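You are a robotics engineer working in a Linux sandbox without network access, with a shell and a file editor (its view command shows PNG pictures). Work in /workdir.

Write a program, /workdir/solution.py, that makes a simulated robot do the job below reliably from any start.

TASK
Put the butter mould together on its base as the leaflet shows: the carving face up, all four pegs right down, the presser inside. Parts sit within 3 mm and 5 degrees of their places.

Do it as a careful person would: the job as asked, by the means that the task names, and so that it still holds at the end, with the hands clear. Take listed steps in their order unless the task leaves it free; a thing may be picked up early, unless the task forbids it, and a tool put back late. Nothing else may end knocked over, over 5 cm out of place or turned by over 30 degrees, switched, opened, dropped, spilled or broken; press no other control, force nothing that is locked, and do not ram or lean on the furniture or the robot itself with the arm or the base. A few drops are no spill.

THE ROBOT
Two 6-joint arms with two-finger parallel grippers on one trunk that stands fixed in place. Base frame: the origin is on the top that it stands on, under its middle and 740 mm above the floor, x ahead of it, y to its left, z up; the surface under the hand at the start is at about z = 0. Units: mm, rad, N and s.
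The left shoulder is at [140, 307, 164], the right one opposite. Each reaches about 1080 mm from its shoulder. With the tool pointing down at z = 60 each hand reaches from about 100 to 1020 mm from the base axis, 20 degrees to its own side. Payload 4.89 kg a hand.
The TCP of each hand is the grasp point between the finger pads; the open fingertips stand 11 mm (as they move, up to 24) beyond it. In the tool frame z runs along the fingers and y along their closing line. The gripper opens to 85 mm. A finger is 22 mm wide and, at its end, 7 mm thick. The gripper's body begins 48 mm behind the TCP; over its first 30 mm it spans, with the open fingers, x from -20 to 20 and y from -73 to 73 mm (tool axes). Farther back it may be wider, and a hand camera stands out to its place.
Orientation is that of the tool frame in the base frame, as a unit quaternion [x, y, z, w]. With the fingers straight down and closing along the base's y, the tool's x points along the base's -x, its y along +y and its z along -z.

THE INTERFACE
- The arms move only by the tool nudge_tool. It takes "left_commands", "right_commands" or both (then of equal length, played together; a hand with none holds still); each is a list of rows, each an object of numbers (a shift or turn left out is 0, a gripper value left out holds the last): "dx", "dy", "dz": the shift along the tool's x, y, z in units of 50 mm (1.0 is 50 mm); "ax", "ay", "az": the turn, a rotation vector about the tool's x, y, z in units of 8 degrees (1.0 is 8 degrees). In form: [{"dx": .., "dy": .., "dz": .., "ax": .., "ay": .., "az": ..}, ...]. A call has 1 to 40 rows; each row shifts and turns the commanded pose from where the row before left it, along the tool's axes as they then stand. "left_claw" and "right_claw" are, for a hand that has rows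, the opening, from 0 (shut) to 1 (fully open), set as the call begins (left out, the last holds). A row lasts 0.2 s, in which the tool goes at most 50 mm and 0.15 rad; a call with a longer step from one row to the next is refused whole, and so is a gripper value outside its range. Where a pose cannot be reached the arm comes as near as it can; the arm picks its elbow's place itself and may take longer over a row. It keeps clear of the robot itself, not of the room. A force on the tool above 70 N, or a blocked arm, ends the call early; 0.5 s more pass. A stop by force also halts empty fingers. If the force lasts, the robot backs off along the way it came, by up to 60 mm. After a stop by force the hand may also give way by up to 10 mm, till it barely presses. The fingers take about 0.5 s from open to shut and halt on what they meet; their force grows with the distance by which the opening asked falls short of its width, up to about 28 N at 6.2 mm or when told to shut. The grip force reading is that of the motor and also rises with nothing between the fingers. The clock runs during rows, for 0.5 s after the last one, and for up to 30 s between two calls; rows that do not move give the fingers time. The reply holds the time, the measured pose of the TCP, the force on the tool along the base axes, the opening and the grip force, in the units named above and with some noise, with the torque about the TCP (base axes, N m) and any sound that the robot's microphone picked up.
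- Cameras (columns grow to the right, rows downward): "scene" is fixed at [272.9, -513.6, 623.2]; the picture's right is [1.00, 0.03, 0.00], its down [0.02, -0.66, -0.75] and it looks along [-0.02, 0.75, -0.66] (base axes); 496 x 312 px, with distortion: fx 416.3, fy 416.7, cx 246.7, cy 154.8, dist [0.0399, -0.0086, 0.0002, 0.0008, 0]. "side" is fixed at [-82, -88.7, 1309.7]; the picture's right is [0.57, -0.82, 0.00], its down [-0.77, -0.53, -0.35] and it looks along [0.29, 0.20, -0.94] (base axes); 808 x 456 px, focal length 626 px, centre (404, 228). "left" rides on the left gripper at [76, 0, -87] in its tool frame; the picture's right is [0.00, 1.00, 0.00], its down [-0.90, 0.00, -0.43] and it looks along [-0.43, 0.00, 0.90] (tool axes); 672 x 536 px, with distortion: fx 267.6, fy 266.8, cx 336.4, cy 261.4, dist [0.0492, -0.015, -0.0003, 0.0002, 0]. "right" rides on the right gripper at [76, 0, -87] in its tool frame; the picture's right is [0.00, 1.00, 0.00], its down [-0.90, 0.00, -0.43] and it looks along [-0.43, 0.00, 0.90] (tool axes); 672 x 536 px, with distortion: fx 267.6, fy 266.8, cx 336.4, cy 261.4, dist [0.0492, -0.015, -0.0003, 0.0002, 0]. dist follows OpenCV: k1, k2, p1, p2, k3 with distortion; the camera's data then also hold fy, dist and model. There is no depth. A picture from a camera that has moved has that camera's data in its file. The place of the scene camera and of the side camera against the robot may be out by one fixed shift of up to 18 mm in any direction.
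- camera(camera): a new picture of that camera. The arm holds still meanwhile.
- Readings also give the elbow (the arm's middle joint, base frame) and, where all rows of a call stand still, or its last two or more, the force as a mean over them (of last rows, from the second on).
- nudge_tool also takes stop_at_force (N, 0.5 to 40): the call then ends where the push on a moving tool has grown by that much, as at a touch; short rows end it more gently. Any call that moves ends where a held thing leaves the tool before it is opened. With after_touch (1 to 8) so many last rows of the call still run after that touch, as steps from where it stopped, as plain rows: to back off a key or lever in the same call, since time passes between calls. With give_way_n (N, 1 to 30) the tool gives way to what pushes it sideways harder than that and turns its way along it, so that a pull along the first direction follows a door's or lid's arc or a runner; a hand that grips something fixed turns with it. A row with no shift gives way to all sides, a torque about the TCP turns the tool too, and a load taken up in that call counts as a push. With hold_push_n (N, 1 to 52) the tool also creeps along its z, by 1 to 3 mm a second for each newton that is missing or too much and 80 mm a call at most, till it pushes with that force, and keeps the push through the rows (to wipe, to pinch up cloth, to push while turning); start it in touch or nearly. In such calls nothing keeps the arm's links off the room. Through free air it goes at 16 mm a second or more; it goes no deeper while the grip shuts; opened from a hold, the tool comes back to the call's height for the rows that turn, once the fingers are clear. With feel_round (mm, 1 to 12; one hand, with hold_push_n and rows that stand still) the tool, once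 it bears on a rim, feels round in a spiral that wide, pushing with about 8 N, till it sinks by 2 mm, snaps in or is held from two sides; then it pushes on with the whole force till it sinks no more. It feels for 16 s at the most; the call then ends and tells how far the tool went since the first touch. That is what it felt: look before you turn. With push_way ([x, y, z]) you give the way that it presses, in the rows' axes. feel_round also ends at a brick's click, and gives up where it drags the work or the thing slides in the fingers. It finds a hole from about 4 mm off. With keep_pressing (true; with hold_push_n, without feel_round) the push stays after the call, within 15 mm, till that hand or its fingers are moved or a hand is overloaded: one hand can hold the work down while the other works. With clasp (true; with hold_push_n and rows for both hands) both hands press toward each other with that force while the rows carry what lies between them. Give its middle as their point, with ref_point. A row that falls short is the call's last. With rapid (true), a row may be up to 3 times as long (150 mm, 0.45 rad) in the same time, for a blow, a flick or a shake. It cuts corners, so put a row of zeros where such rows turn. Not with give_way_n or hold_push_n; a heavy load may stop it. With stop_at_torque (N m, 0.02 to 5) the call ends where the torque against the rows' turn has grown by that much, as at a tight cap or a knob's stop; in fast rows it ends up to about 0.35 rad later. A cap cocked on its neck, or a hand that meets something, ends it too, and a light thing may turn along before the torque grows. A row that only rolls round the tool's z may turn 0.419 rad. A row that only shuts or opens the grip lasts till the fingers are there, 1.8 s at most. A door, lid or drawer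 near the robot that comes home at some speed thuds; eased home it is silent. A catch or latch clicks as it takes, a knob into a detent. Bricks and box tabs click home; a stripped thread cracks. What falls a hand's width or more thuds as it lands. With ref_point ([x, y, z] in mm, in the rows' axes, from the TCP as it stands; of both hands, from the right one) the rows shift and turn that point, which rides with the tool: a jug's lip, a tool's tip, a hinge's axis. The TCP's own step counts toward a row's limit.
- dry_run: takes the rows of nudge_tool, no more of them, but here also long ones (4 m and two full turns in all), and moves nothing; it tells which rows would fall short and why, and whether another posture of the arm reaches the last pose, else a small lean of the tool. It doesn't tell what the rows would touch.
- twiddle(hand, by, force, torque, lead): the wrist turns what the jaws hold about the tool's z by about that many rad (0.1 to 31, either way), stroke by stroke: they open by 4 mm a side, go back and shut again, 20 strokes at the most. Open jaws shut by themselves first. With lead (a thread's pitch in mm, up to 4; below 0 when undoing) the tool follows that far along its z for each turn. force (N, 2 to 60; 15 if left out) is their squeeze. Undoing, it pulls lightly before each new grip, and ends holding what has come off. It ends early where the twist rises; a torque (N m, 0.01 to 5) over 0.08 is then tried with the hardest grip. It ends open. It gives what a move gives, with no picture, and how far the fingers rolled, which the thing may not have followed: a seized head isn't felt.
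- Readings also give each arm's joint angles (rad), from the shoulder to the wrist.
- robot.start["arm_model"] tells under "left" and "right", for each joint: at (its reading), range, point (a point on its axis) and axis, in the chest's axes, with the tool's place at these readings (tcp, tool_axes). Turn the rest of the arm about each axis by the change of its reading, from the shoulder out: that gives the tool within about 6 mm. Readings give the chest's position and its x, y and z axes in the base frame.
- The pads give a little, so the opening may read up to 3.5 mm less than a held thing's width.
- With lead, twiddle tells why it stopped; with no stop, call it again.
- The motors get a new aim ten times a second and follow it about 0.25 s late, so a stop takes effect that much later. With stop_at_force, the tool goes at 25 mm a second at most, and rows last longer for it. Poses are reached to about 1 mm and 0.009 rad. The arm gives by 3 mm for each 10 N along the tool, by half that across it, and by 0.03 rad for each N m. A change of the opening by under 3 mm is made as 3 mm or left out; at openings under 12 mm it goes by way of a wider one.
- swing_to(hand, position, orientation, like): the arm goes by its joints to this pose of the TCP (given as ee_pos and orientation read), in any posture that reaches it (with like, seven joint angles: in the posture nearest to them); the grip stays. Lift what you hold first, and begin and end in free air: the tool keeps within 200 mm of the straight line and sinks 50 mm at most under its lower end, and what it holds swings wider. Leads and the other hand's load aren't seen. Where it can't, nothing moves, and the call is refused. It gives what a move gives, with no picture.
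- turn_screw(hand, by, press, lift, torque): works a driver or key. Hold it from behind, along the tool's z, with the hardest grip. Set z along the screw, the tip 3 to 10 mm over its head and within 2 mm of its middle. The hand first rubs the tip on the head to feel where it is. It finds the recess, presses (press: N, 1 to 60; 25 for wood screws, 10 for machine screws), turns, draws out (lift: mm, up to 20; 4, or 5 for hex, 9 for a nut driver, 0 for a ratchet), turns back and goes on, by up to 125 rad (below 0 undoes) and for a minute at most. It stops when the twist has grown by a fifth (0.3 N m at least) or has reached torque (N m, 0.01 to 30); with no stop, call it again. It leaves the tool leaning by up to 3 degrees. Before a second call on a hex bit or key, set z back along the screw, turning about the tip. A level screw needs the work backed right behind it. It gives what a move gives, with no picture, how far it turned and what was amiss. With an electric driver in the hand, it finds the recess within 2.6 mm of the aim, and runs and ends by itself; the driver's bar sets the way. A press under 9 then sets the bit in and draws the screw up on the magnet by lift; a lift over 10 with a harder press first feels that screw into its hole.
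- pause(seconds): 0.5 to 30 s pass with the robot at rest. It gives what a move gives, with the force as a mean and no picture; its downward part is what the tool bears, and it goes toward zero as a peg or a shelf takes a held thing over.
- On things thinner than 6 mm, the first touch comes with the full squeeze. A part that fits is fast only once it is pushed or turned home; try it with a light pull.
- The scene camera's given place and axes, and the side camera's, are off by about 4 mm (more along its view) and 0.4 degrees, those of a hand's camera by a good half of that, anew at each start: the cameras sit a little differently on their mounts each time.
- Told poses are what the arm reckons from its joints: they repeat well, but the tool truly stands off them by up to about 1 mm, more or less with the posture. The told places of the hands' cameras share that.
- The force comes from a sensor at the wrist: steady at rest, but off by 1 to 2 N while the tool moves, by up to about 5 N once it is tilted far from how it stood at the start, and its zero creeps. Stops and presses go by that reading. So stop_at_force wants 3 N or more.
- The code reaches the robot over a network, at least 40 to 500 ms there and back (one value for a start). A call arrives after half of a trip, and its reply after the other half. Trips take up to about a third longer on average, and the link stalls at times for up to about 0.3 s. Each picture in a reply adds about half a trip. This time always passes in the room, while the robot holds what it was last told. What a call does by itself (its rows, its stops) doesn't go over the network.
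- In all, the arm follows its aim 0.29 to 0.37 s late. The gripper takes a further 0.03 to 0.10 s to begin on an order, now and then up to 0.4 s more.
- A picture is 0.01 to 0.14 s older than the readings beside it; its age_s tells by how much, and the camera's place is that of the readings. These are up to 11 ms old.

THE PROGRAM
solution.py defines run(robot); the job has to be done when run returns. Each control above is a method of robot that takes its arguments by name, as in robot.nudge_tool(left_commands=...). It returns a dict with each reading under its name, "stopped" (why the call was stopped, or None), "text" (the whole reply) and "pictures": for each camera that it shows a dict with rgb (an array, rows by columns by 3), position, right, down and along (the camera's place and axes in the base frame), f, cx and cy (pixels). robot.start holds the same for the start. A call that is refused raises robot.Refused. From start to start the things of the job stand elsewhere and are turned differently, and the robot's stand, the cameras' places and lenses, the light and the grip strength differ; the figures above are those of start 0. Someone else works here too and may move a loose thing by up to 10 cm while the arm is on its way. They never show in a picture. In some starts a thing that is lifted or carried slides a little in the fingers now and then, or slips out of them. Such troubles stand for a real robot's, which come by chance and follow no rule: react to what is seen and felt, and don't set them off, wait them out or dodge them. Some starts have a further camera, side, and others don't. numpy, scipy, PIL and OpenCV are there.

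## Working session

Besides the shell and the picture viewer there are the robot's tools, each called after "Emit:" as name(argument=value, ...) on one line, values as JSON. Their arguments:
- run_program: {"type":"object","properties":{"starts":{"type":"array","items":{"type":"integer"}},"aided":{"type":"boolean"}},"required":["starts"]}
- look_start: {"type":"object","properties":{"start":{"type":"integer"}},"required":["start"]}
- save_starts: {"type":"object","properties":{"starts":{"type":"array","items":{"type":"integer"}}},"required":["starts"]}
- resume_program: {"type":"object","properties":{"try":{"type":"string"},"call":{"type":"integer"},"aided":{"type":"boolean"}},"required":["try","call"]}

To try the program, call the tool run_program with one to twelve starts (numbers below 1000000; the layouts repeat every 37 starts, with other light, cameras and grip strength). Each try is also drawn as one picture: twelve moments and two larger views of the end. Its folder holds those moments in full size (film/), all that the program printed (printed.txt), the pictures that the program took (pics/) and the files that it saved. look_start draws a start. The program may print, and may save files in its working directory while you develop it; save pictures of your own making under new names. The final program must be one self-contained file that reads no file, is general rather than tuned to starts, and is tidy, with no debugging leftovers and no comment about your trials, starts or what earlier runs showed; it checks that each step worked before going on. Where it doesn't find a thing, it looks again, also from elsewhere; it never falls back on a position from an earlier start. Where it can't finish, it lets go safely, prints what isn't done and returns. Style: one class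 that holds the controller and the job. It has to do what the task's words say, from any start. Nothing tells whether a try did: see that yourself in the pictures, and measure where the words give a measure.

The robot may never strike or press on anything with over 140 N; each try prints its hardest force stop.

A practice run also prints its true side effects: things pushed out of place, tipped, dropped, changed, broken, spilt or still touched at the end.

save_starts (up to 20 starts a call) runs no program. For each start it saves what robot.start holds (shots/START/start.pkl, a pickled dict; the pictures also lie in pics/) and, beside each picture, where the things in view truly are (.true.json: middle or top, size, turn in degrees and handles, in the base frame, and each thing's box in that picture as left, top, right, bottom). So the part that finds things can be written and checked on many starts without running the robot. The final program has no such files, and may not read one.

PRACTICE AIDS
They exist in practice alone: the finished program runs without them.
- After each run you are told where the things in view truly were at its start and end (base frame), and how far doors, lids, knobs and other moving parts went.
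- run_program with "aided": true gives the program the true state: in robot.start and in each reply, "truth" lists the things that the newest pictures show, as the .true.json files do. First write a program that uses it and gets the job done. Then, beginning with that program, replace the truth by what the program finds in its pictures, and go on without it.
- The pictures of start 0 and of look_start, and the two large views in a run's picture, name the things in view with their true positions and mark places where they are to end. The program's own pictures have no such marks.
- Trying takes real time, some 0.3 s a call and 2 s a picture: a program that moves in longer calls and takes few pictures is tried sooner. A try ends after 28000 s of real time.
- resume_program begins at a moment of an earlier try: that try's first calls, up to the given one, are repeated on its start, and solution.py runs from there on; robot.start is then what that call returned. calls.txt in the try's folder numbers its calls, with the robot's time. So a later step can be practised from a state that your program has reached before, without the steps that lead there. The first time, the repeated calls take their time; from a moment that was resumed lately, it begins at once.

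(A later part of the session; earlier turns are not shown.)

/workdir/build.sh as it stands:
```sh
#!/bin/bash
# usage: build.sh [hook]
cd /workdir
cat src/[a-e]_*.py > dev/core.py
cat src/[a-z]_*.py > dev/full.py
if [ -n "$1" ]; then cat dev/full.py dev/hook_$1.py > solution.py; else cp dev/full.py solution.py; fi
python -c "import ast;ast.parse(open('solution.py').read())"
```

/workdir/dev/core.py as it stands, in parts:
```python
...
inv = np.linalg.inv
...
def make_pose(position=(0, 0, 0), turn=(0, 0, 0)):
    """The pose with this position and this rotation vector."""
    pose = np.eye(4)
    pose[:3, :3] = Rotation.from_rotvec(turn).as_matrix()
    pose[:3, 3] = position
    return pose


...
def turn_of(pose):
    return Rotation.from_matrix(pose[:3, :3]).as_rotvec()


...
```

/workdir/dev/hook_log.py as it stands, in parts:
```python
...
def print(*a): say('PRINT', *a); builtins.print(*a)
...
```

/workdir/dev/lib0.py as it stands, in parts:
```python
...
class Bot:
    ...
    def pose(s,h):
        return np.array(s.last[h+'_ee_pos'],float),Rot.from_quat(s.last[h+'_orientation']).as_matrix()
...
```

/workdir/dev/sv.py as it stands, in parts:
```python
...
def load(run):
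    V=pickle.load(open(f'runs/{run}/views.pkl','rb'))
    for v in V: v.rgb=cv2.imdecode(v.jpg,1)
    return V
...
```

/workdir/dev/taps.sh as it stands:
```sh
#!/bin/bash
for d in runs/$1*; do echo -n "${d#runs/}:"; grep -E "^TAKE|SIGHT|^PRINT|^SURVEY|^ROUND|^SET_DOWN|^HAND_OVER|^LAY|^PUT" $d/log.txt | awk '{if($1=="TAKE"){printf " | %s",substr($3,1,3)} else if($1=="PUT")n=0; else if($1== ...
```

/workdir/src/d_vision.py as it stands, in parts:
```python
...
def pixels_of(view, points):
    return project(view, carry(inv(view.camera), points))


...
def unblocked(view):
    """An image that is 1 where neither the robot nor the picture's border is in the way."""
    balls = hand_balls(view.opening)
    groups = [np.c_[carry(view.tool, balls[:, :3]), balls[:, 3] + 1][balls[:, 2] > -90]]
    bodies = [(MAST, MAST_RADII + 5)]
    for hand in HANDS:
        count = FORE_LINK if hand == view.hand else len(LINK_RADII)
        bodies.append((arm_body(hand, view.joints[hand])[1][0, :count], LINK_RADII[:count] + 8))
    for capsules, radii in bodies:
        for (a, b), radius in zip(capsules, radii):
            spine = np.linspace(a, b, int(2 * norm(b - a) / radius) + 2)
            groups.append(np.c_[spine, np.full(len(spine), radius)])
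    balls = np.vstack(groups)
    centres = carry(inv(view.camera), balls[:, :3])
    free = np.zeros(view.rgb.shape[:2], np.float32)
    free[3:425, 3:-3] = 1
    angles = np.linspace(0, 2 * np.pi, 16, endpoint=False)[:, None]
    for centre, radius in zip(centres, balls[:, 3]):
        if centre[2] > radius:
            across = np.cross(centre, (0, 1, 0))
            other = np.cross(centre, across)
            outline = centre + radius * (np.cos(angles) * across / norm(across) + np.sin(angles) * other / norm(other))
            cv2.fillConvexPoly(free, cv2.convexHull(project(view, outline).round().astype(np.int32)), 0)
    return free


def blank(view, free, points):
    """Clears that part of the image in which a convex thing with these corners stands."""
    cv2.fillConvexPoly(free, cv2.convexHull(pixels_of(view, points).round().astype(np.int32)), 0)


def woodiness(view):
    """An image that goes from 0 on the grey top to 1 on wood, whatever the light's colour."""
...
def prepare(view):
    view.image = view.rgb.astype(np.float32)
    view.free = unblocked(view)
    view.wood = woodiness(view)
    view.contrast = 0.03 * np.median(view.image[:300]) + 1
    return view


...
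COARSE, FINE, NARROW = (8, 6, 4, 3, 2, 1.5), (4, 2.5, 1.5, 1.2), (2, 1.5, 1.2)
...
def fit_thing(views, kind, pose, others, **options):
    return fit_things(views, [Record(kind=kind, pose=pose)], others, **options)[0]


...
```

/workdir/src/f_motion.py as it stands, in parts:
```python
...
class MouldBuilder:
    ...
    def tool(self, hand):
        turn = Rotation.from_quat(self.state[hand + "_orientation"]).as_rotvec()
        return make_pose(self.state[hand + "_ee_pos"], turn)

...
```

```bash
cd /workdir && dev/taps.sh 017; grep -n -E "^[A-Z]" runs/017_start12/log.txt | grep -v TRAVEL | head -70; awk '/^PUT/{c++} c==1' runs/017_start12/log.txt | head -50 | cut -c1-200
```

```text
017_start12: SURVEY | pla 0.3 | end 0.3 | end 0.2 | sid -1.2 | sid [ the side board slipped out of the left hand] ROUND | sid 27.4 35.0 26.8 35.5 27.0 12.7 13.8 11.7 14.2 12.4 [ the base isn't where it was] ROUND [ the base isn't where it was] ROUND [ the base isn't where it was] ROUND [ the base isn't where it was] ROUND [ the base isn't where it was] ROUND [ the base isn't where it was] LAY_DOWN SET_DOWN [ the left arm finds no way] [ the side board slipped out of the left hand] [ Not in place: side board, peg, presser]
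1:REVIEW
2:SURVEY
6:PARK right
27:PARK left
47:STOCK views [0, 1, 2, 3, 4, 5, 6, 7, 8, 9, 10, 11]
60:FETCH plate
61:TAKE right plate w59 c0.0 tilt0
78:PUT right
109:FETCH end board
110:TAKE left end board w16 c0.0 tilt0
125:PUT left
157:FETCH end board
158:TAKE left end board w16 c0.0 tilt0
174:PUT left
217:FETCH side board
218:TAKE right side board w16 c8.0 tilt0
236:PUT right
267:FETCH side board
268:TAKE left side board w16 c0.0 tilt0
284:PUT left
288:PRINT the side board slipped out of the left hand
289:REVIEW
290:ROUND [370.2 252.7 177.5]
313:STOCK views [43, 44, 45, 46, 47, 48]
332:FETCH side board
333:TAKE left side board w16 c0.0 tilt0
349:PUT left
474:PRINT the base isn't where it was
475:REVIEW
477:ROUND [221.69 105.64  12.83]
495:STOCK views [65, 66, 67, 68, 69]
511:PUT left
528:PRINT the base isn't where it was
529:REVIEW
531:ROUND [221.6  105.59  12.8 ]
551:STOCK views [72, 73, 74, 75, 76, 77]
567:PUT left
584:PRINT the base isn't where it was
585:REVIEW
587:ROUND [221.64 105.41  12.63]
607:STOCK views [80, 81, 82, 83, 84, 85]
623:PUT left
640:PRINT the base isn't where it was
641:REVIEW
643:ROUND [221.45 105.67  12.79]
662:STOCK views [88, 89, 90, 91, 92]
678:PUT left
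695:PRINT the base isn't where it was
696:REVIEW
698:ROUND [221.21 105.69  12.76]
718:STOCK views [95, 96, 97, 98, 99, 100]
734:PUT left
751:PRINT the base isn't where it was
753:LAY_DOWN left
754:SET_DOWN left
756:PRINT the left arm finds no way
757:PARK left
760:PRINT the side board slipped out of the left hand
761:PARK right
763:PRINT Not in place: side board, peg, presser
PUT right
TRAVEL right
  #41 t114.5 r rows17  pos [223.3 104.9 144.1] F [-0.2  1.  -1.4] w 58.9 g 36 
  #42 look v15
    fit v15 plate a0.67 n169 at [223.68 105.01 119.49] step [-0.16  0.05  0.12  0.03  0.08  0.02]
    fit v15 base a0.49 n487 at [223.44 104.5    0.3 ] step [ 0.32 -0.08 -0.11 -0.03  0.02 -0.02]
    fit v15 base a0.50 n487 at [223.47 104.58   0.25] step [ 0.31 -0.16 -0.17 -0.    0.05 -0.09]
    fit v15 base a0.25 n486 at [210.46 108.72   0.61] step [ 3.94 -0.85  0.19  0.03 -0.07 -0.67]
    fit v15 base a0.26 n490 at [231.91 102.4    0.04] step [ 1.59 -0.2  -0.38  0.01  0.07 -0.2 ]
    SIGHT plate h 101.4 [ -0.15  -0.81 101.19   0.27  -0.12  -0.35]
  #43 t117.3 r rows8  pos [222.5 105.2  64. ] F [-0.5  0.4 -0.7] w 58.9 g 37 
  #44 look v16
    fit v16 plate a0.79 n169 at [222.99 105.62  39.6 ] step [-0.12 -0.02  0.04 -0.06 -0.1   0.03]
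    fit v16 base a0.74 n451 at [223.24 104.56  -0.01] step [ 0.2  -0.01 -0.31  0.05  0.04  0.  ]
    SIGHT plate h 22.1 [ 0.47 -1.01 21.61 -0.34 -0.31  0.18]
  #45 t119.8 r rows7  pos [222.1 104.6  54. ] F [-0.5  0.4 -0.8] w 58.9 g 36 
  #46 t121.8 r rows6 {'stop_at': 5.0} pos [222.3 105.   48.7] F [ 0.  1. -1.] w 58.9 g 36 
  #47 t123.4 r rows4 {'stop_at': 5.0} pos [220.7 103.8  48.3] F [ 2.1  0.3 -0.1] w 58.9 g 37 
  #48 t129.2 r rows25 {'stop_at': 5.0} pos [220.7 105.5  43.8] F [-0.5  0.3 -1.1] w 58.9 g 36 
  #49 t130.7 r rows6 {'stop_at': 5.0} pos [220.7 105.9  42.9] F [-0.7  0.  -1.5] w 58.9 g 37 in row 4 (right hand): the force on the tool changed by as muc
  #50 look v17
    fit v17 plate a0.84 n149 at [221.27 106.21  18.24] step [ 0.08 -0.01 -0.1  -0.03 -0.06 -0.01]
    fit v17 base a0.77 n389 at [221.43 105.64   0.03] step [ 2.03 -0.59  0.04 -0.02  0.   -0.15]
    SIGHT plate h 0.3 [ 0.28 -0.54  0.21  0.02 -0.1  -0.06]
  #51 t133.0 r rows4 {'right_c': 0.78} pos [220.7 105.9  42.9] F [-0.1  0.  -1.5] w 65.5 g 0 
  #52 t135.0 r rows6  pos [220.7 106.   78.5] F [-0.5  0.1 -0.6] w 65.5 g 0 
  #53 look v18
    fit v18 base a0.95 n365 at [221.64 105.53  -0.14] step [-0.23  0.06 -0.17  0.02  0.03 -0.01]
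    fit v18 plate a0.93 n161 at [221.26 106.05  17.9 ] step [ 0.46 -0.43  0.05  0.26 -0.05  0.03]
    SEAT plate [0.66 0.23 0.27] True
  #54 t137.3 r rows6  pos [220.9 106.1 137.8] F [ 0.9  0.6 -0.9] w 65.5 g 0 
FETCH end board
TAKE left end board w16 c0.0 tilt0
TRAVEL left
  #55 t143.2 l rows25  pos [479.8 167.6 142.4] F [ 0.4  0.2 -0.5] w 85.3 g 0 
  #56 t145.2 l rows4 {'left_cl': 0.31} pos [479.8 167.6 142.4] F [ 0.5  0.2 -0.8] w 26.1 g 0 
  #57 look v19
    fit v19 end board a0.88 n124 at [479.15 167.35   0.37] step [-0.1  -0.29 -0.02 -0.   -0.03  0.02]
  #58 t147.3 l rows5  pos [479.7 167.5  92.6] F [-0.1  0.4 -0.4] w 26.1 g 0 
  #59 look v20
    fit v20 end board a0.82 n129 at [478.94 167.53  -0.21] step [-0.19  0.2  -0.58  0.01 -0.02  0.07]
  #60 t149.0 l rows3  pos [479.1 167.7  86.2] F [ 0.1  1.2 -0.1] w 26.1 g 0 
  #61 t152.2 l rows12 {'stop_at': 5.0} pos [478.9 167.4  56.3] F [ 0.1 -0.1 -1.2] w 26.1 g 0 
  #62 t153.9 l rows4 {'left_cl': 0.0} pos [478.9 167.5  56.3] F [-0.4 -0.1 -0.5] w 15.9 g 37 
  #63 look v21
    fit v21 end board a0.76 n102 at [479.22 167.88  -0.17] step [-0.12  0.02 -0.12 -0.03 -0.27 -0.07]
  #64 t157.6 l rows13  pos [479.4 167.3 176.8] F [ 0.1  0.5 -2. ] w 15.9 g 36 
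```

View /workdir/runs/017_start12/film.png

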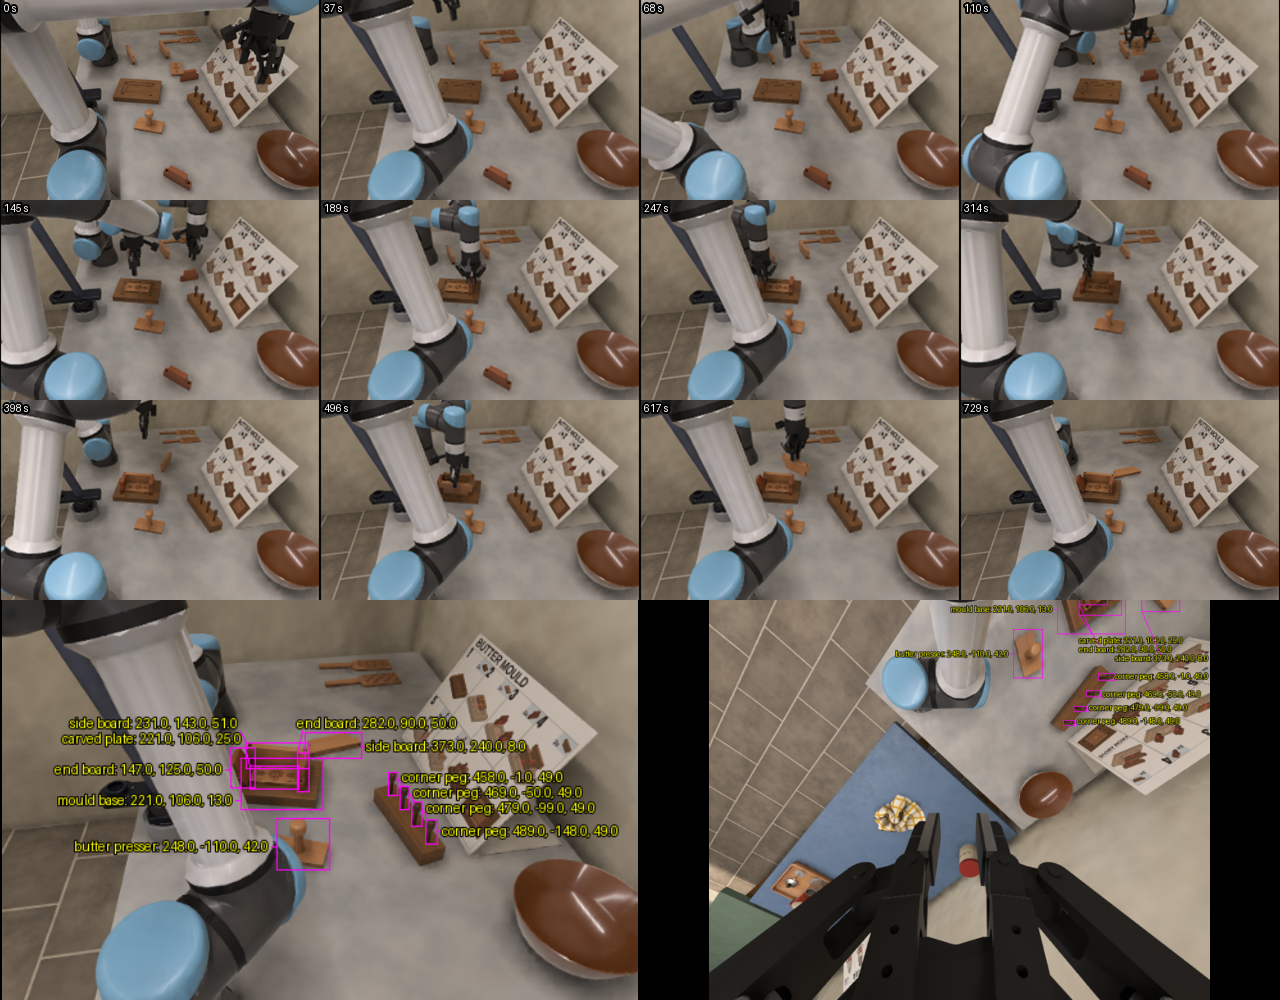

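```bash
cd /workdir && sed -n '236,266p;313,331p;349,430p' runs/017_start12/log.txt | grep -v "fit v.* base a0.[0-4]" | cut -c1-170
```

```text
PUT right
TRAVEL right
  #123 t296.9 r rows22  pos [191.6 152.9 176. ] F [ 0.2  1.  -1.2] w 15.9 g 36 
  #124 look v36
    fit v36 side board a0.89 n87 at [228.87 143.61 118.66] step [ 0.11 -0.03 -1.23 -0.    0.15  0.06]
    fit v36 base a0.61 n293 at [221.42 106.2   -0.23] step [ 0.59 -0.6   0.08 -0.    0.09  0.13]
    SIGHT side board h 97.2 [-1.9   0.43 96.78 -0.37  0.43  0.17]
  #125 t299.2 r rows6  pos [192.1 153.2 124.2] F [-0.2  1.  -0.9] w 15.9 g 37 
  #126 look v37
    fit v37 side board a0.91 n87 at [229.91 144.14  67.12] step [ 0.04 -0.11  0.05 -0.03 -0.01 -0.04]
    fit v37 base a0.69 n204 at [221.98 106.13   0.3 ] step [-0.57 -0.07  0.52  0.01 -0.07 -0.06]
    SIGHT side board h 44.8 [-1.84  0.98 44.72  0.15 -0.06  0.18]
  #127 t301.5 r rows6  pos [194.8 153.7 116.2] F [-0.1  0.5 -1.1] w 15.9 g 37 
  #128 t303.9 r rows8 {'stop_at': 5.0} pos [195.8 153.9 109.1] F [-0.4  0.8 -1.3] w 15.9 g 37 
  #129 t305.3 r rows3 {'stop_at': 5.0} pos [197.8 153.9 109.3] F [-0.9  0.5 -1.5] w 15.9 g 37 
  #130 t309.9 r rows19 {'stop_at': 5.0} pos [193.8 154.3 101.3] F [ 0.   1.1 -0.9] w 15.9 g 37 
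  #131 t313.7 r rows15 {'stop_at': 5.0} pos [193.6 154.2  87.9] F [-0.3  0.7 -1.3] w 15.9 g 37 
  #132 t315.0 r rows3 {'stop_at': 5.0} pos [193.1 152.3  88.7] F [ 0.2  1.2 -0.9] w 15.9 g 36 
  #133 t317.2 r rows7 {'stop_at': 5.0} pos [193.2 152.6  81.9] F [ 0.1  0.6 -1. ] w 15.9 g 37 
  #134 t319.2 r rows6 {'stop_at': 5.0} pos [193.3 152.4  78.3] F [-0.1 -0.4  2. ] w 15.9 g 37 
  #135 look v38
    fit v38 side board a0.75 n78 at [230.65 142.71  21.25] step [-0.27 -0.19 -0.03  0.02  0.12 -0.19]
    fit v38 base a0.71 n205 at [221.5  106.22   0.44] step [0.49 0.03 0.14 0.   0.05 0.11]
    SIGHT side board h -1.2 [-0.24 -0.33 -1.29 -0.01  0.08 -0.57]
  #136 t321.3 r rows4 {'right_c': 0.27} pos [193.4 152.3  77.1] F [-0.3  0.9 -0.1] w 22.9 g 0 
  #137 t323.3 r rows6  pos [193.3 152.4 112.6] F [-0.3  1.2 -0.6] w 23.2 g 0 
  #138 look v39
    fit v39 base a0.80 n191 at [221.4  106.11   0.22] step [ 0.07  0.13 -0.22  0.03  0.03  0.01]
    fit v39 side board a0.88 n156 at [230.68 142.71  21.93] step [-0.12 -0.2  -0.38 -0.01 -0.22 -0.48]
    SEAT side board [ 0.69 -0.16  0.22] True
  #139 t325.4 r rows5  pos [193.1 152.3 145. ] F [-0.3  0.4 -0.9] w 22.9 g 0 
STOCK views [43, 44, 45, 46, 47, 48]
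    refit base a0.88 n1054 at [222.   105.99  12.95] step [-0.64 -0.08 -0.27 -0.11 -0.01 -0.1 ]
    refit peg block a0.73 n655 at [474.4  -74.01  18.59] step [ 0.17  0.37  0.45 -0.05 -0.04 -0.1 ]
    refit presser a0.93 n225 at [ 248.08 -109.95   41.75] step [ 0.79  0.48 -0.21 -0.01  0.   -0.13]
    refit plate a0.82 n266 at [222.94 106.22  25.34] step [-1.36 -0.09  0.34 -0.27  0.25 -0.26]
    SEAT plate [1.25 0.58 0.2 ] True
    refit side board a0.85 n627 at [230.79 143.12  49.51] step [-0.64  0.73  0.28  0.48  0.19  0.27]
    SEAT side board [ 1.12 -0.01  0.47] True
    refit end board a0.70 n279 at [160.46 122.23  48.74] step [-0.59 -1.04 -0.37 -0.93 -0.31 -0.33]
    SEAT end board [ 0.64 -0.38  0.23] True
    refit end board a0.76 n405 at [282.97  89.95  49.41] step [-0.04  0.11 -0.02  0.3  -0.2  -0.14]
    SEAT end board [0.31 0.24 0.6 ] True
    refit peg a0.78 n58 at [478.9  -97.25  38.21] step [  1.3    0.34 -10.98  -0.27   0.35   0.  ]
    refit peg a0.00 n0 at [ 490.14 -147.48   48.93] step [ 0.  0.  0. -0. -0. -0.]
    refit peg a0.62 n136 at [469.13 -49.26  47.57] step [ 0.61  1.13 -1.58  1.42 -0.26  0.  ]
    refit peg a0.57 n513 at [458.66  -0.51  49.2 ] step [ 0.04  0.23  0.16 -0.1   0.31  0.  ]
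    SEARCH side board a0.88 m1.30 at [385.32 296.88  27.94] up [-0.  0.  1.]
    SEARCH peg a0.58 m0.98 at [458.62  -0.39  49.21] up [-0. -0.  1.]
   took 3 s missing [] undone ['side board', 'peg', 'presser'] wall 849.0
PUT left
TRAVEL left
  #178 t431.6 l rows16  pos [212.6  69.7 176.6] F [ 0.5  0.3 -1.5] w 15.9 g 37 
  #179 look v52
    fit v52 side board a0.79 n95 at [214.69  69.44 119.53] step [ 1.15 -0.06 -0.44  0.01 -0.8  -0.03]
    fit v52 base a0.53 n165 at [221.87 105.53  -0.21] step [ 0.04  0.53 -0.16  0.02  0.   -0.05]
    fit v52 base a0.52 n165 at [221.87 105.54  -0.23] step [ 0.04  0.52 -0.19  0.02 -0.   -0.05]
    fit v52 base a0.52 n165 at [221.87 105.54  -0.25] step [-9.95  0.52 -0.2   0.02 -0.   -0.05]
    SIGHT side board h 99.1 [ 2.44  1.73 97.87  0.23 -1.28  0.18]
  #180 t434.0 l rows6  pos [211.6  69.3 123.9] F [ 0.3  0.8 -0.4] w 15.9 g 37 
  #181 look v53
    fit v53 side board a0.68 n93 at [216.11  67.96  67.07] step [ 3.25 -0.26 -0.03  0.03 -3.62 -0.41]
    fit v53 base a0.50 n149 at [222.13 105.46  -0.26] step [-0.27  0.   -0.05  0.01 -0.01 -0.03]
    fit v53 base a0.50 n149 at [222.12 105.45  -0.28] step [-0.26  0.01 -0.07  0.02 -0.02 -0.03]
    SIGHT side board h 49.1 [ 3.81  0.45 45.46  0.22 -3.83 -0.19]
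  #182 t437.4 l rows11  pos [212.6  67.1 114.2] F [ 0.  -0.3 -1. ] w 15.9 g 37 
  #183 t439.8 l rows8 {'stop_at': 5.0} pos [213.   66.9 107. ] F [ 0.7 -0.1 -0.4] w 15.9 g 37 
  #184 t441.1 l rows3 {'stop_at': 5.0} pos [215.1  66.6 106.5] F [ 0.   0.4 -0.7] w 15.9 g 37 
  #185 t444.7 l rows19 {'stop_at': 5.0} pos [213.4  67.  105.3] F [0.  0.8 0.6] w 15.9 g 37 in row 14 (left hand): the force on the tool changed by as muc
  #186 look v54
    fit v54 side board a0.77 n85 at [213.51  66.74  48.29] step [ 0.64  0.04 -0.06 -0.   -0.58 -0.06]
    SIGHT side board h 27.4 [ 1.53 -1.39 26.75  0.17  0.66  0.07]
  #187 t447.4 l rows8  pos [210.2  67.7 114.1] F [ 0.   0.4 -2.1] w 15.9 g 37 
  #188 t449.7 l rows8 {'stop_at': 5.0} pos [209.4  67.4 109.8] F [-0.3  0.6  0.9] w 15.9 g 37 in row 8 (left hand): the force on the tool changed by as much
  #189 look v55
    fit v55 side board a0.74 n85 at [213.79  65.95  52.84] step [ 0.07 -0.03 -0.06  0.01  0.03 -0.04]
    SIGHT side board h 35.0 [ 2.19 -2.12 31.31 -0.16 -3.91  0.06]
  #190 t452.9 l rows10  pos [213.   67.8 114. ] F [-0.4  0.8 -0.7] w 15.9 g 36 
  #191 t455.3 l rows8 {'stop_at': 5.0} pos [212.6  68.2 106.8] F [-0.7  0.5 -0.2] w 15.9 g 37 
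  #192 t456.7 l rows3 {'stop_at': 5.0} pos [215.5  66.7 106.6] F [-0.2  1.  -1.5] w 15.9 g 37 
  #193 t460.1 l rows19 {'stop_at': 5.0} pos [213.8  67.1 105.4] F [-0.7  1.   0.7] w 15.9 g 36 in row 14 (left hand): the force on the tool changed by as muc
  #194 look v56
    fit v56 side board a0.79 n85 at [214.36  66.62  48.39] step [ 0.33  0.03 -0.04  0.   -0.42 -0.  ]
    SIGHT side board h 26.8 [ 2.3  -1.35 26.79  0.1  -0.   -0.09]
  #195 t462.9 l rows8  pos [208.7  68.  114.4] F [-0.2  0.  -1.6] w 15.9 g 36 
  #196 t465.2 l rows8 {'stop_at': 5.0} pos [209.8  67.8 110. ] F [ 0.4  0.2 -0.7] w 15.9 g 37 in row 8 (left hand): the force on the tool changed by as much
  #197 look v57
    fit v57 side board a0.76 n85 at [214.45  66.4   52.89] step [-0.21 -0.03 -0.04  0.    0.22 -0.06]
    SIGHT side board h 35.5 [ 2.68 -1.72 31.32  0.02 -4.37 -0.05]
  #198 t468.4 l rows10  pos [211.8  68.3 113.9] F [-0.7  0.5 -1.2] w 15.9 g 36 
  #199 t470.8 l rows8 {'stop_at': 5.0} pos [212.4  68.5 106.7] F [-0.4 -0.2 -0.2] w 15.9 g 37 
  #200 t472.2 l rows3 {'stop_at': 5.0} pos [215.3  67.7 106.1] F [-0.2  0.5 -1.3] w 15.9 g 36 
  #201 t475.5 l rows19 {'stop_at': 5.0} pos [213.7  68.  105.6] F [-0.3  0.4 -0.4] w 15.9 g 36 in row 13 (left hand): the force on the tool changed by as muc
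  #202 look v58
    fit v58 side board a0.79 n84 at [214.59  67.48  48.24] step [ 0.45  0.02 -0.04  0.   -0.46  0.07]
    SIGHT side board h 27.0 [ 2.17 -0.64 26.77  0.07 -0.28 -0.16]
  #203 t478.3 l rows8  pos [210.4  67.7 113.3] F [ 1.   0.6 -1.3] w 15.9 g 37 
  #204 t480.6 l rows8 {'stop_at': 5.0} pos [211.4  68.  106.3] F [ 0.1  0.5 -1.4] w 15.9 g 37 
  #205 t482.0 l rows3 {'stop_at': 5.0} pos [208.6  68.2 106.1] F [1.1 0.  0.1] w 15.9 g 37 
  #206 t486.8 l rows19 {'stop_at': 5.0} pos [211.7  67.6 100.6] F [ 0.7  0.3 -0.6] w 15.9 g 37 
  #207 t490.3 l rows15 {'stop_at': 5.0} pos [213.5  67.   90. ] F [1.7 0.6 0.2] w 15.9 g 37 in row 14 (left hand): the force on the tool changed by as muc
  #208 look v59
    fit v59 side board a0.71 n85 at [215.73  66.16  32.35] step [-0.21  0.02 -0.02 -0.    0.22  0.  ]
    SIGHT side board h 12.7 [ 3.93 -1.76 10.95 -0.13 -1.81  0.36]
  #209 t492.5 l rows5  pos [212.4  68.4 100.8] F [ 0.3  0.3 -1.8] w 15.9 g 37 
```

```bash
cd /workdir && python dev/sv.py 017_start12 51 52 53 54 58 59 -z 186,130,486,430,1.5
```

```text
(no output)
```

View /workdir/a.jpg

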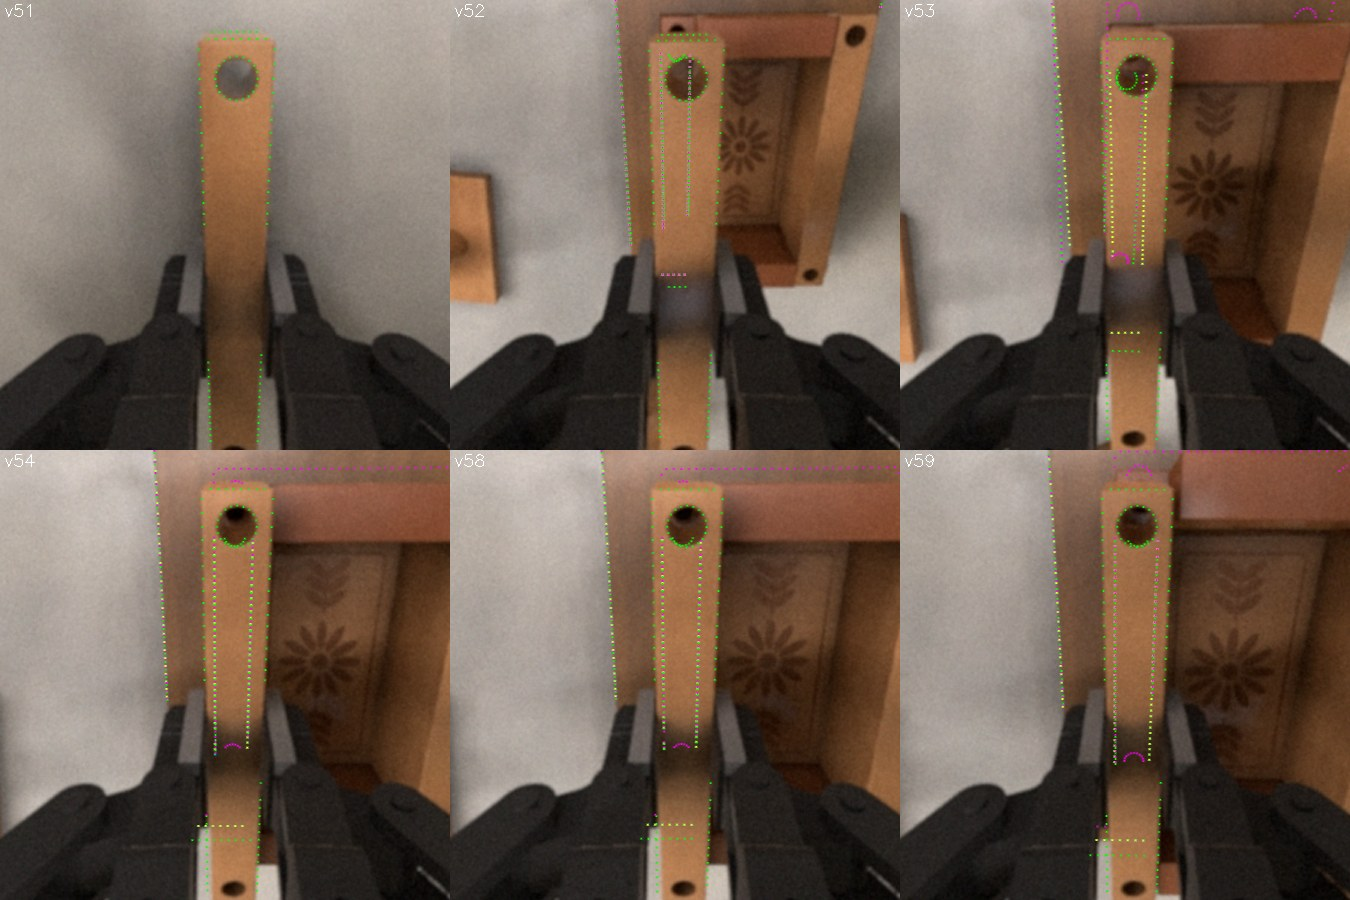

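```bash
cd /workdir && python dev/sv.py 017_start12 51 53 36 21 -z 236,336,436,536,1.7 -n
```

```text
(no output)
```

View /workdir/a.jpg

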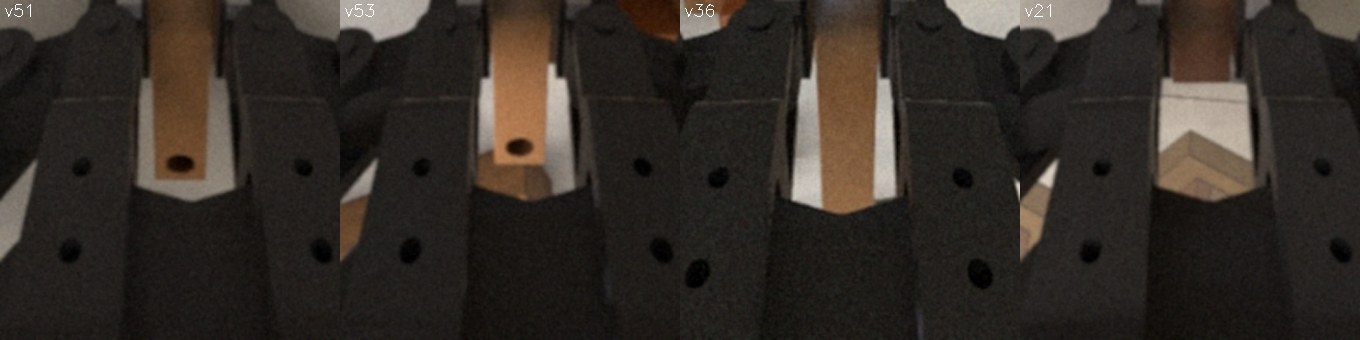

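```bash
cd /workdir && python - <<'E'
def sub(f,a,b,n=1):
    s=open(f).read(); assert a in s,(f,a); open(f,'w').write(s.replace(a,b,n))
f='src/d_vision.py'
sub(f,"free[3:425, 3:-3] = 1","free[3:450, 3:-3] = 1")
sub(f,'''def blank(view, free, points):
    """Clears that part of the image in which a convex thing with these corners stands."""
    cv2.fillConvexPoly(free, cv2.convexHull(pixels_of(view, points).round().astype(np.int32)), 0)
''','''def blank(view, free, points):
    """Clears that part of the image in which a convex thing with these corners stands."""
    hull = cv2.convexHull(pixels_of(view, points).round().astype(np.int32))
    cv2.fillConvexPoly(free, hull, 0)
    cv2.polylines(free, [hull], True, 0, 7)
''')
E
./build.sh log; cat > dev/t19.py <<'E'
from common import *
from sv import *
def six(T): return np.r_[T[:3, 3], np.degrees(turn_of(T))]
HELD=np.array([3, 0.3, 2, 0.005, 0.06, 0.005]); STILL=np.array([1, 0.3, 0.3, 0.005, 0.03, 0.005])
V=load(sys.argv[1]); ref=None
for v in V:
    if not v.load: ref=None; continue
    if not v.fits or v.fits[0][0].kind!=v.load.kind: continue
    if len(sys.argv)>2 and not int(sys.argv[2])<=v.n<=int(sys.argv[3]): continue
    prepare(v); k=v.load.kind; pads=v.tool@make_pose((0,0,12))
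    if ref is None: ref=v.load.grip; print('--',k)
    p0=v.tool@ref; others=v.fits[0][2]
    out=[]
    f=fit_thing([v],k,p0,others,spreads=STILL,reaches=NARROW,pivot=pads); 
    alts=[fit_thing([v],k,pads@make_pose((x,0,z),(0,t,0))@inv(pads)@p0,others,spreads=HELD,reaches=COARSE,pivot=pads) for x,z,t in [(0,0,t) for t in(0,.06,-.06,.12,-.12,.2,-.2)]+[(6,0,0),(-6,0,0),(0,6,0)]]
    b=max(alts,key=lambda a:a.agreement)
    d=lambda f:six(inv(pads)@f.pose@inv(p0)@pads)[[0,2,4]]
    print(v.n,'a%.2f n%d'%(f.agreement,f.count),d(f),' best a%.2f n%d'%(b.agreement,b.count),d(b),np.array([a.agreement for a in alts]))
    del v.image,v.free,v.wood
E
python dev/t19.py 017_start12 0 70
```

```text
-- plate
14 a0.86 n169 [0.11 0.05 0.07]  best a0.86 n169 [0.1  0.08 0.05] [0.86 0.44 0.86 0.45 0.51 0.35 0.45 0.49 0.48 0.45]
15 a0.66 n169 [ 0.23 -0.02  0.13]  best a0.66 n169 [ 0.26 -0.07  0.16] [0.66 0.47 0.66 0.44 0.66 0.3  0.66 0.33 0.36 0.4 ]
16 a0.80 n169 [ 0.38 -0.08  0.05]  best a0.80 n169 [ 0.37 -0.1   0.07] [0.8  0.56 0.62 0.55 0.62 0.51 0.62 0.53 0.44 0.57]
17 a0.85 n149 [ 0.3   0.04 -0.02]  best a0.84 n149 [ 0.29  0.04 -0.03] [0.84 0.84 0.62 0.57 0.53 0.49 0.54 0.55 0.53 0.58]
-- end board
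21 a0.76 n102 [ 0.33  0.12 -0.27]  best a0.75 n102 [ 0.24  0.27 -0.27] [0.74 0.75 0.74 0.75 0.73 0.73 0.45 0.25 0.28 0.67]
22 a0.79 n102 [ 0.31  0.12 -0.49]  best a0.81 n101 [ 0.24  0.28 -0.57] [0.8  0.79 0.81 0.7  0.81 0.69 0.57 0.24 0.27 0.68]
23 a0.86 n102 [ 0.38  0.07 -0.3 ]  best a0.86 n101 [ 0.36  0.13 -0.35] [0.85 0.74 0.86 0.45 0.71 0.45 0.56 0.35 0.35 0.71]
24 a0.85 n93 [ 0.34  0.09 -0.38]  best a0.84 n93 [ 0.26  0.23 -0.47] [0.84 0.84 0.84 0.83 0.84 0.75 0.75 0.29 0.34 0.72]
-- end board
28 a0.71 n108 [-0.38 -0.12  0.13]  best a0.74 n110 [-0.35 -0.22  0.17] [0.74 0.74 0.73 0.74 0.73 0.56 0.59 0.28 0.52 0.73]
29 a0.61 n109 [-0.83  0.02  0.25]  best a0.62 n113 [-1.34  0.21  1.03] [0.58 0.62 0.57 0.62 0.57 0.47 0.57 0.26 0.59 0.59]
30 a0.59 n111 [-0.81 -0.06  0.53]  best a0.59 n111 [-0.8  -0.1   0.55] [0.58 0.46 0.59 0.47 0.58 0.45 0.53 0.33 0.57 0.49]
31 a0.58 n101 [-0.66 -0.07  0.15]  best a0.59 n107 [-0.68 -0.6   1.64] [0.57 0.57 0.53 0.59 0.52 0.44 0.51 0.21 0.58 0.47]
-- side board
35 a0.75 n99 [0.08 0.13 0.06]  best a0.83 n101 [-1.03  2.74  0.13] [0.83 0.83 0.83 0.83 0.81 0.55 0.8  0.49 0.52 0.83]
36 a0.91 n98 [ 0.26  0.17 -0.16]  best a0.90 n100 [-0.18  1.32  0.14] [0.9  0.9  0.9  0.9  0.89 0.59 0.89 0.46 0.48 0.9 ]
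37 a0.91 n98 [ 0.19  0.11 -0.22]  best a0.92 n99 [-0.1   0.84 -0.21] [0.91 0.91 0.91 0.9  0.91 0.63 0.92 0.45 0.59 0.89]
38 a0.82 n90 [ 0.21  0.02 -0.55]  best a0.82 n96 [ 0.41  0.04 -0.11] [0.82 0.82 0.81 0.82 0.82 0.5  0.47 0.43 0.49 0.8 ]
-- side board
42 a0.78 n130 [-0.44  0.12  0.13]  best a0.79 n130 [-0.56  0.44 -0.11] [0.79 0.79 0.79 0.63 0.57 0.5  0.55 0.5  0.45 0.62]
-- side board
51 a0.76 n130 [0.04 0.07 0.17]  best a0.79 n130 [-0.1   0.43 -0.08] [0.79 0.79 0.79 0.63 0.63 0.37 0.66 0.5  0.55 0.62]
52 a0.75 n130 [-0.13  0.12  0.02]  best a0.76 n112 [-1.31 -0.94 -3.82] [0.74 0.74 0.71 0.52 0.76 0.39 0.7  0.61 0.57 0.58]
53 a0.36 n132 [ 0.2   0.05 -0.39]  best a0.78 n133 [-0.27  5.16 -0.13] [0.78 0.71 0.54 0.7  0.62 0.44 0.62 0.62 0.48 0.78]
54 a0.43 n131 [-0.06  0.05 -0.19]  best a0.82 n132 [-0.22  5.04  0.47] [0.73 0.82 0.64 0.68 0.64 0.37 0.65 0.57 0.44 0.81]
55 a0.40 n131 [0.   0.04 0.19]  best a0.80 n132 [-0.31  5.37  0.24] [0.59 0.77 0.71 0.77 0.71 0.45 0.72 0.55 0.47 0.8 ]
56 a0.39 n131 [-0.19  0.08 -0.38]  best a0.83 n132 [-0.35  5.53  0.13] [0.77 0.82 0.62 0.67 0.64 0.43 0.65 0.58 0.42 0.83]
57 a0.42 n132 [ 0.04 -0.   -0.09]  best a0.82 n132 [-0.24  4.88  0.32] [0.71 0.82 0.56 0.82 0.68 0.49 0.68 0.57 0.45 0.78]
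58 a0.41 n130 [0.02 0.03 0.17]  best a0.80 n132 [-0.29  5.15  0.44] [0.74 0.8  0.64 0.7  0.63 0.35 0.63 0.56 0.42 0.77]
59 a0.29 n131 [-0.17  0.11 -0.39]  best a0.79 n131 [-0.36  5.48  0.16] [0.71 0.77 0.57 0.63 0.58 0.38 0.59 0.55 0.45 0.79]
60 a0.40 n132 [0.17 0.06 0.1 ]  best a0.78 n132 [-0.16  5.    0.46] [0.72 0.78 0.47 0.78 0.62 0.38 0.63 0.65 0.45 0.77]
61 a0.40 n131 [ 0.11 -0.   -0.04]  best a0.79 n131 [-0.2   5.2   0.35] [0.71 0.77 0.5  0.77 0.61 0.38 0.62 0.6  0.42 0.79]
62 a0.30 n130 [0.19 0.01 0.31]  best a0.75 n132 [-0.11  4.89  0.58] [0.68 0.75 0.45 0.75 0.62 0.35 0.62 0.56 0.43 0.74]
63 a0.43 n131 [0.14 0.09 0.53]  best a0.83 n132 [-0.2   5.18  0.4 ] [0.76 0.82 0.53 0.82 0.63 0.38 0.64 0.62 0.45 0.83]
64 a0.40 n131 [ 0.18 -0.02  0.25]  best a0.78 n132 [-0.11  4.88  0.56] [0.57 0.78 0.4  0.78 0.63 0.39 0.62 0.58 0.39 0.78]
70 a0.41 n132 [ 0.49 -0.   -0.03]  best a0.65 n94 [ -1.13   1.57 -10.48] [0.54 0.61 0.55 0.37 0.65 0.47 0.59 0.4  0.29 0.62]
```

```bash
cd /workdir && sed -n '495,510p;718,733p;753,763p' runs/017_start12/log.txt | cut -c1-150; python dev/sv.py 017_start12 65 66 67 68 -z 136,60,536,360,1.7 -n
```

```text
STOCK views [65, 66, 67, 68, 69]
    refit base a0.81 n843 at [221.66 105.76  13.09] step [ 0.05 -0.12  0.26 -0.06  0.01  0.05]
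    refit peg block a0.79 n580 at [474.7  -74.22  18.99] step [-0.32 -0.25  0.4   0.01  0.15  0.24]
    refit presser a0.81 n719 at [ 249.03 -110.08   41.85] step [-1.04 -0.22  0.1   0.01  0.15  0.09]
    refit plate a0.81 n31 at [222.39 105.41  25.14] step [ 0.07  0.63 -0.34 -0.22 -0.08 -0.05]
    refit side board a0.70 n208 at [231.26 142.46  51.22] step [-0.08 -0.43  1.71 -0.24  1.71  0.21]
    SEAT side board [0.84 3.23 1.69] False
    refit end board a0.23 n249 at [160.32 123.32  48.81] step [-0.84 -0.22 -0.13 -0.08 -0.34 -1.18]
    refit end board a0.68 n200 at [282.59  89.73  49.31] step [-0.04  0.07 -0.17 -0.01  0.25  0.07]
    SEAT end board [ 0.26 -0.13  0.44] True
    refit peg a0.79 n165 at [480.11 -99.35  48.24] step [-2.33 -0.85 10.02 -0.01 -0.01  0.3 ]
    refit peg a0.88 n96 at [ 490.3  -148.14   49.47] step [-0.67 -0.2   0.55 -0.25 -0.01  0.  ]
    refit peg a0.71 n382 at [469.27 -50.1   49.41] step [-1.18 -1.06  1.87 -1.61  0.49  0.  ]
    refit peg a0.72 n403 at [459.19  -1.12  49.42] step [-1.03 -0.9   0.21 -0.69  0.29  0.  ]
    SEARCH end board a0.17 m0.57 at [160.86 122.67  51.05] up [ 0.03 -0.01  1.  ]
   took 4 s missing [] undone ['side board', 'peg', 'presser'] wall 849.0
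STOCK views [95, 96, 97, 98, 99, 100]
    refit base a0.83 n973 at [221.55 105.65  12.7 ] step [-0.35 -0.05 -0.06 -0.02  0.04 -0.08]
    refit peg block a0.85 n615 at [474.86 -74.26  18.69] step [-0.03 -0.21 -0.19 -0.    0.02 -0.08]
    refit presser a0.79 n992 at [ 248.89 -110.16   41.42] step [-0.03  0.19 -0.24  0.06  0.03 -0.07]
    refit plate a0.79 n33 at [222.09 105.47  24.98] step [ 0.31  0.53 -0.1  -0.11 -0.08 -0.09]
    refit side board a0.76 n390 at [231.27 142.42  51.44] step [ 0.15 -0.01  0.25 -0.13 -0.07 -0.04]
    SEAT side board [0.91 3.89 1.76] False
    refit end board a0.24 n397 at [159.61 120.34  46.69] step [ 1.52  0.02 -1.9   0.13  0.78 -1.87]
    refit end board a0.56 n371 at [282.91  89.68  49.19] step [ 0.24 -0.48 -0.1  -0.34  0.17 -0.15]
    refit peg a0.81 n146 at [480.55 -98.94  49.57] step [-0.11 -1.07  0.51  0.26 -0.07 -0.  ]
    refit peg a0.00 n0 at [ 496.42 -150.16   46.34] step [ 0. -0.  0. -0.  0.  0.]
    refit peg a0.88 n363 at [469.99 -49.94  49.65] step [-0.45 -0.58 -0.09 -0.25  0.54 -0.  ]
    refit peg a0.76 n432 at [459.25  -0.91  49.43] step [ 0.45 -0.23  0.2  -0.28 -0.29  0.  ]
    SEARCH end board a0.55 m0.95 at [282.88  89.66  49.12] up [-0.01 -0.    1.  ]
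    SEARCH end board a0.55 m0.95 at [282.88  89.66  49.12] up [-0.01 -0.    1.  ]
   took 7 s missing [] undone ['side board', 'peg', 'presser'] wall 849.0
LAY_DOWN left
SET_DOWN left
TRAVEL left
PRINT the left arm finds no way
PARK left
  #310 t727.7 l rows24  pos [399.6 249.9 453.4] F [ 0.2  0.7 -0.8] w 0.0 g 29 in row 11 (left hand): the held thing left the tool; the comma
      TEXT heard: thud
PRINT the side board slipped out of the left hand
PARK right
  #311 t729.2 r rows4  pos [ 231.7 -403.1  696. ] F [-0.2  1.3 -0.3] w 22.9 g 0 
PRINT Not in place: side board, peg, presser
```

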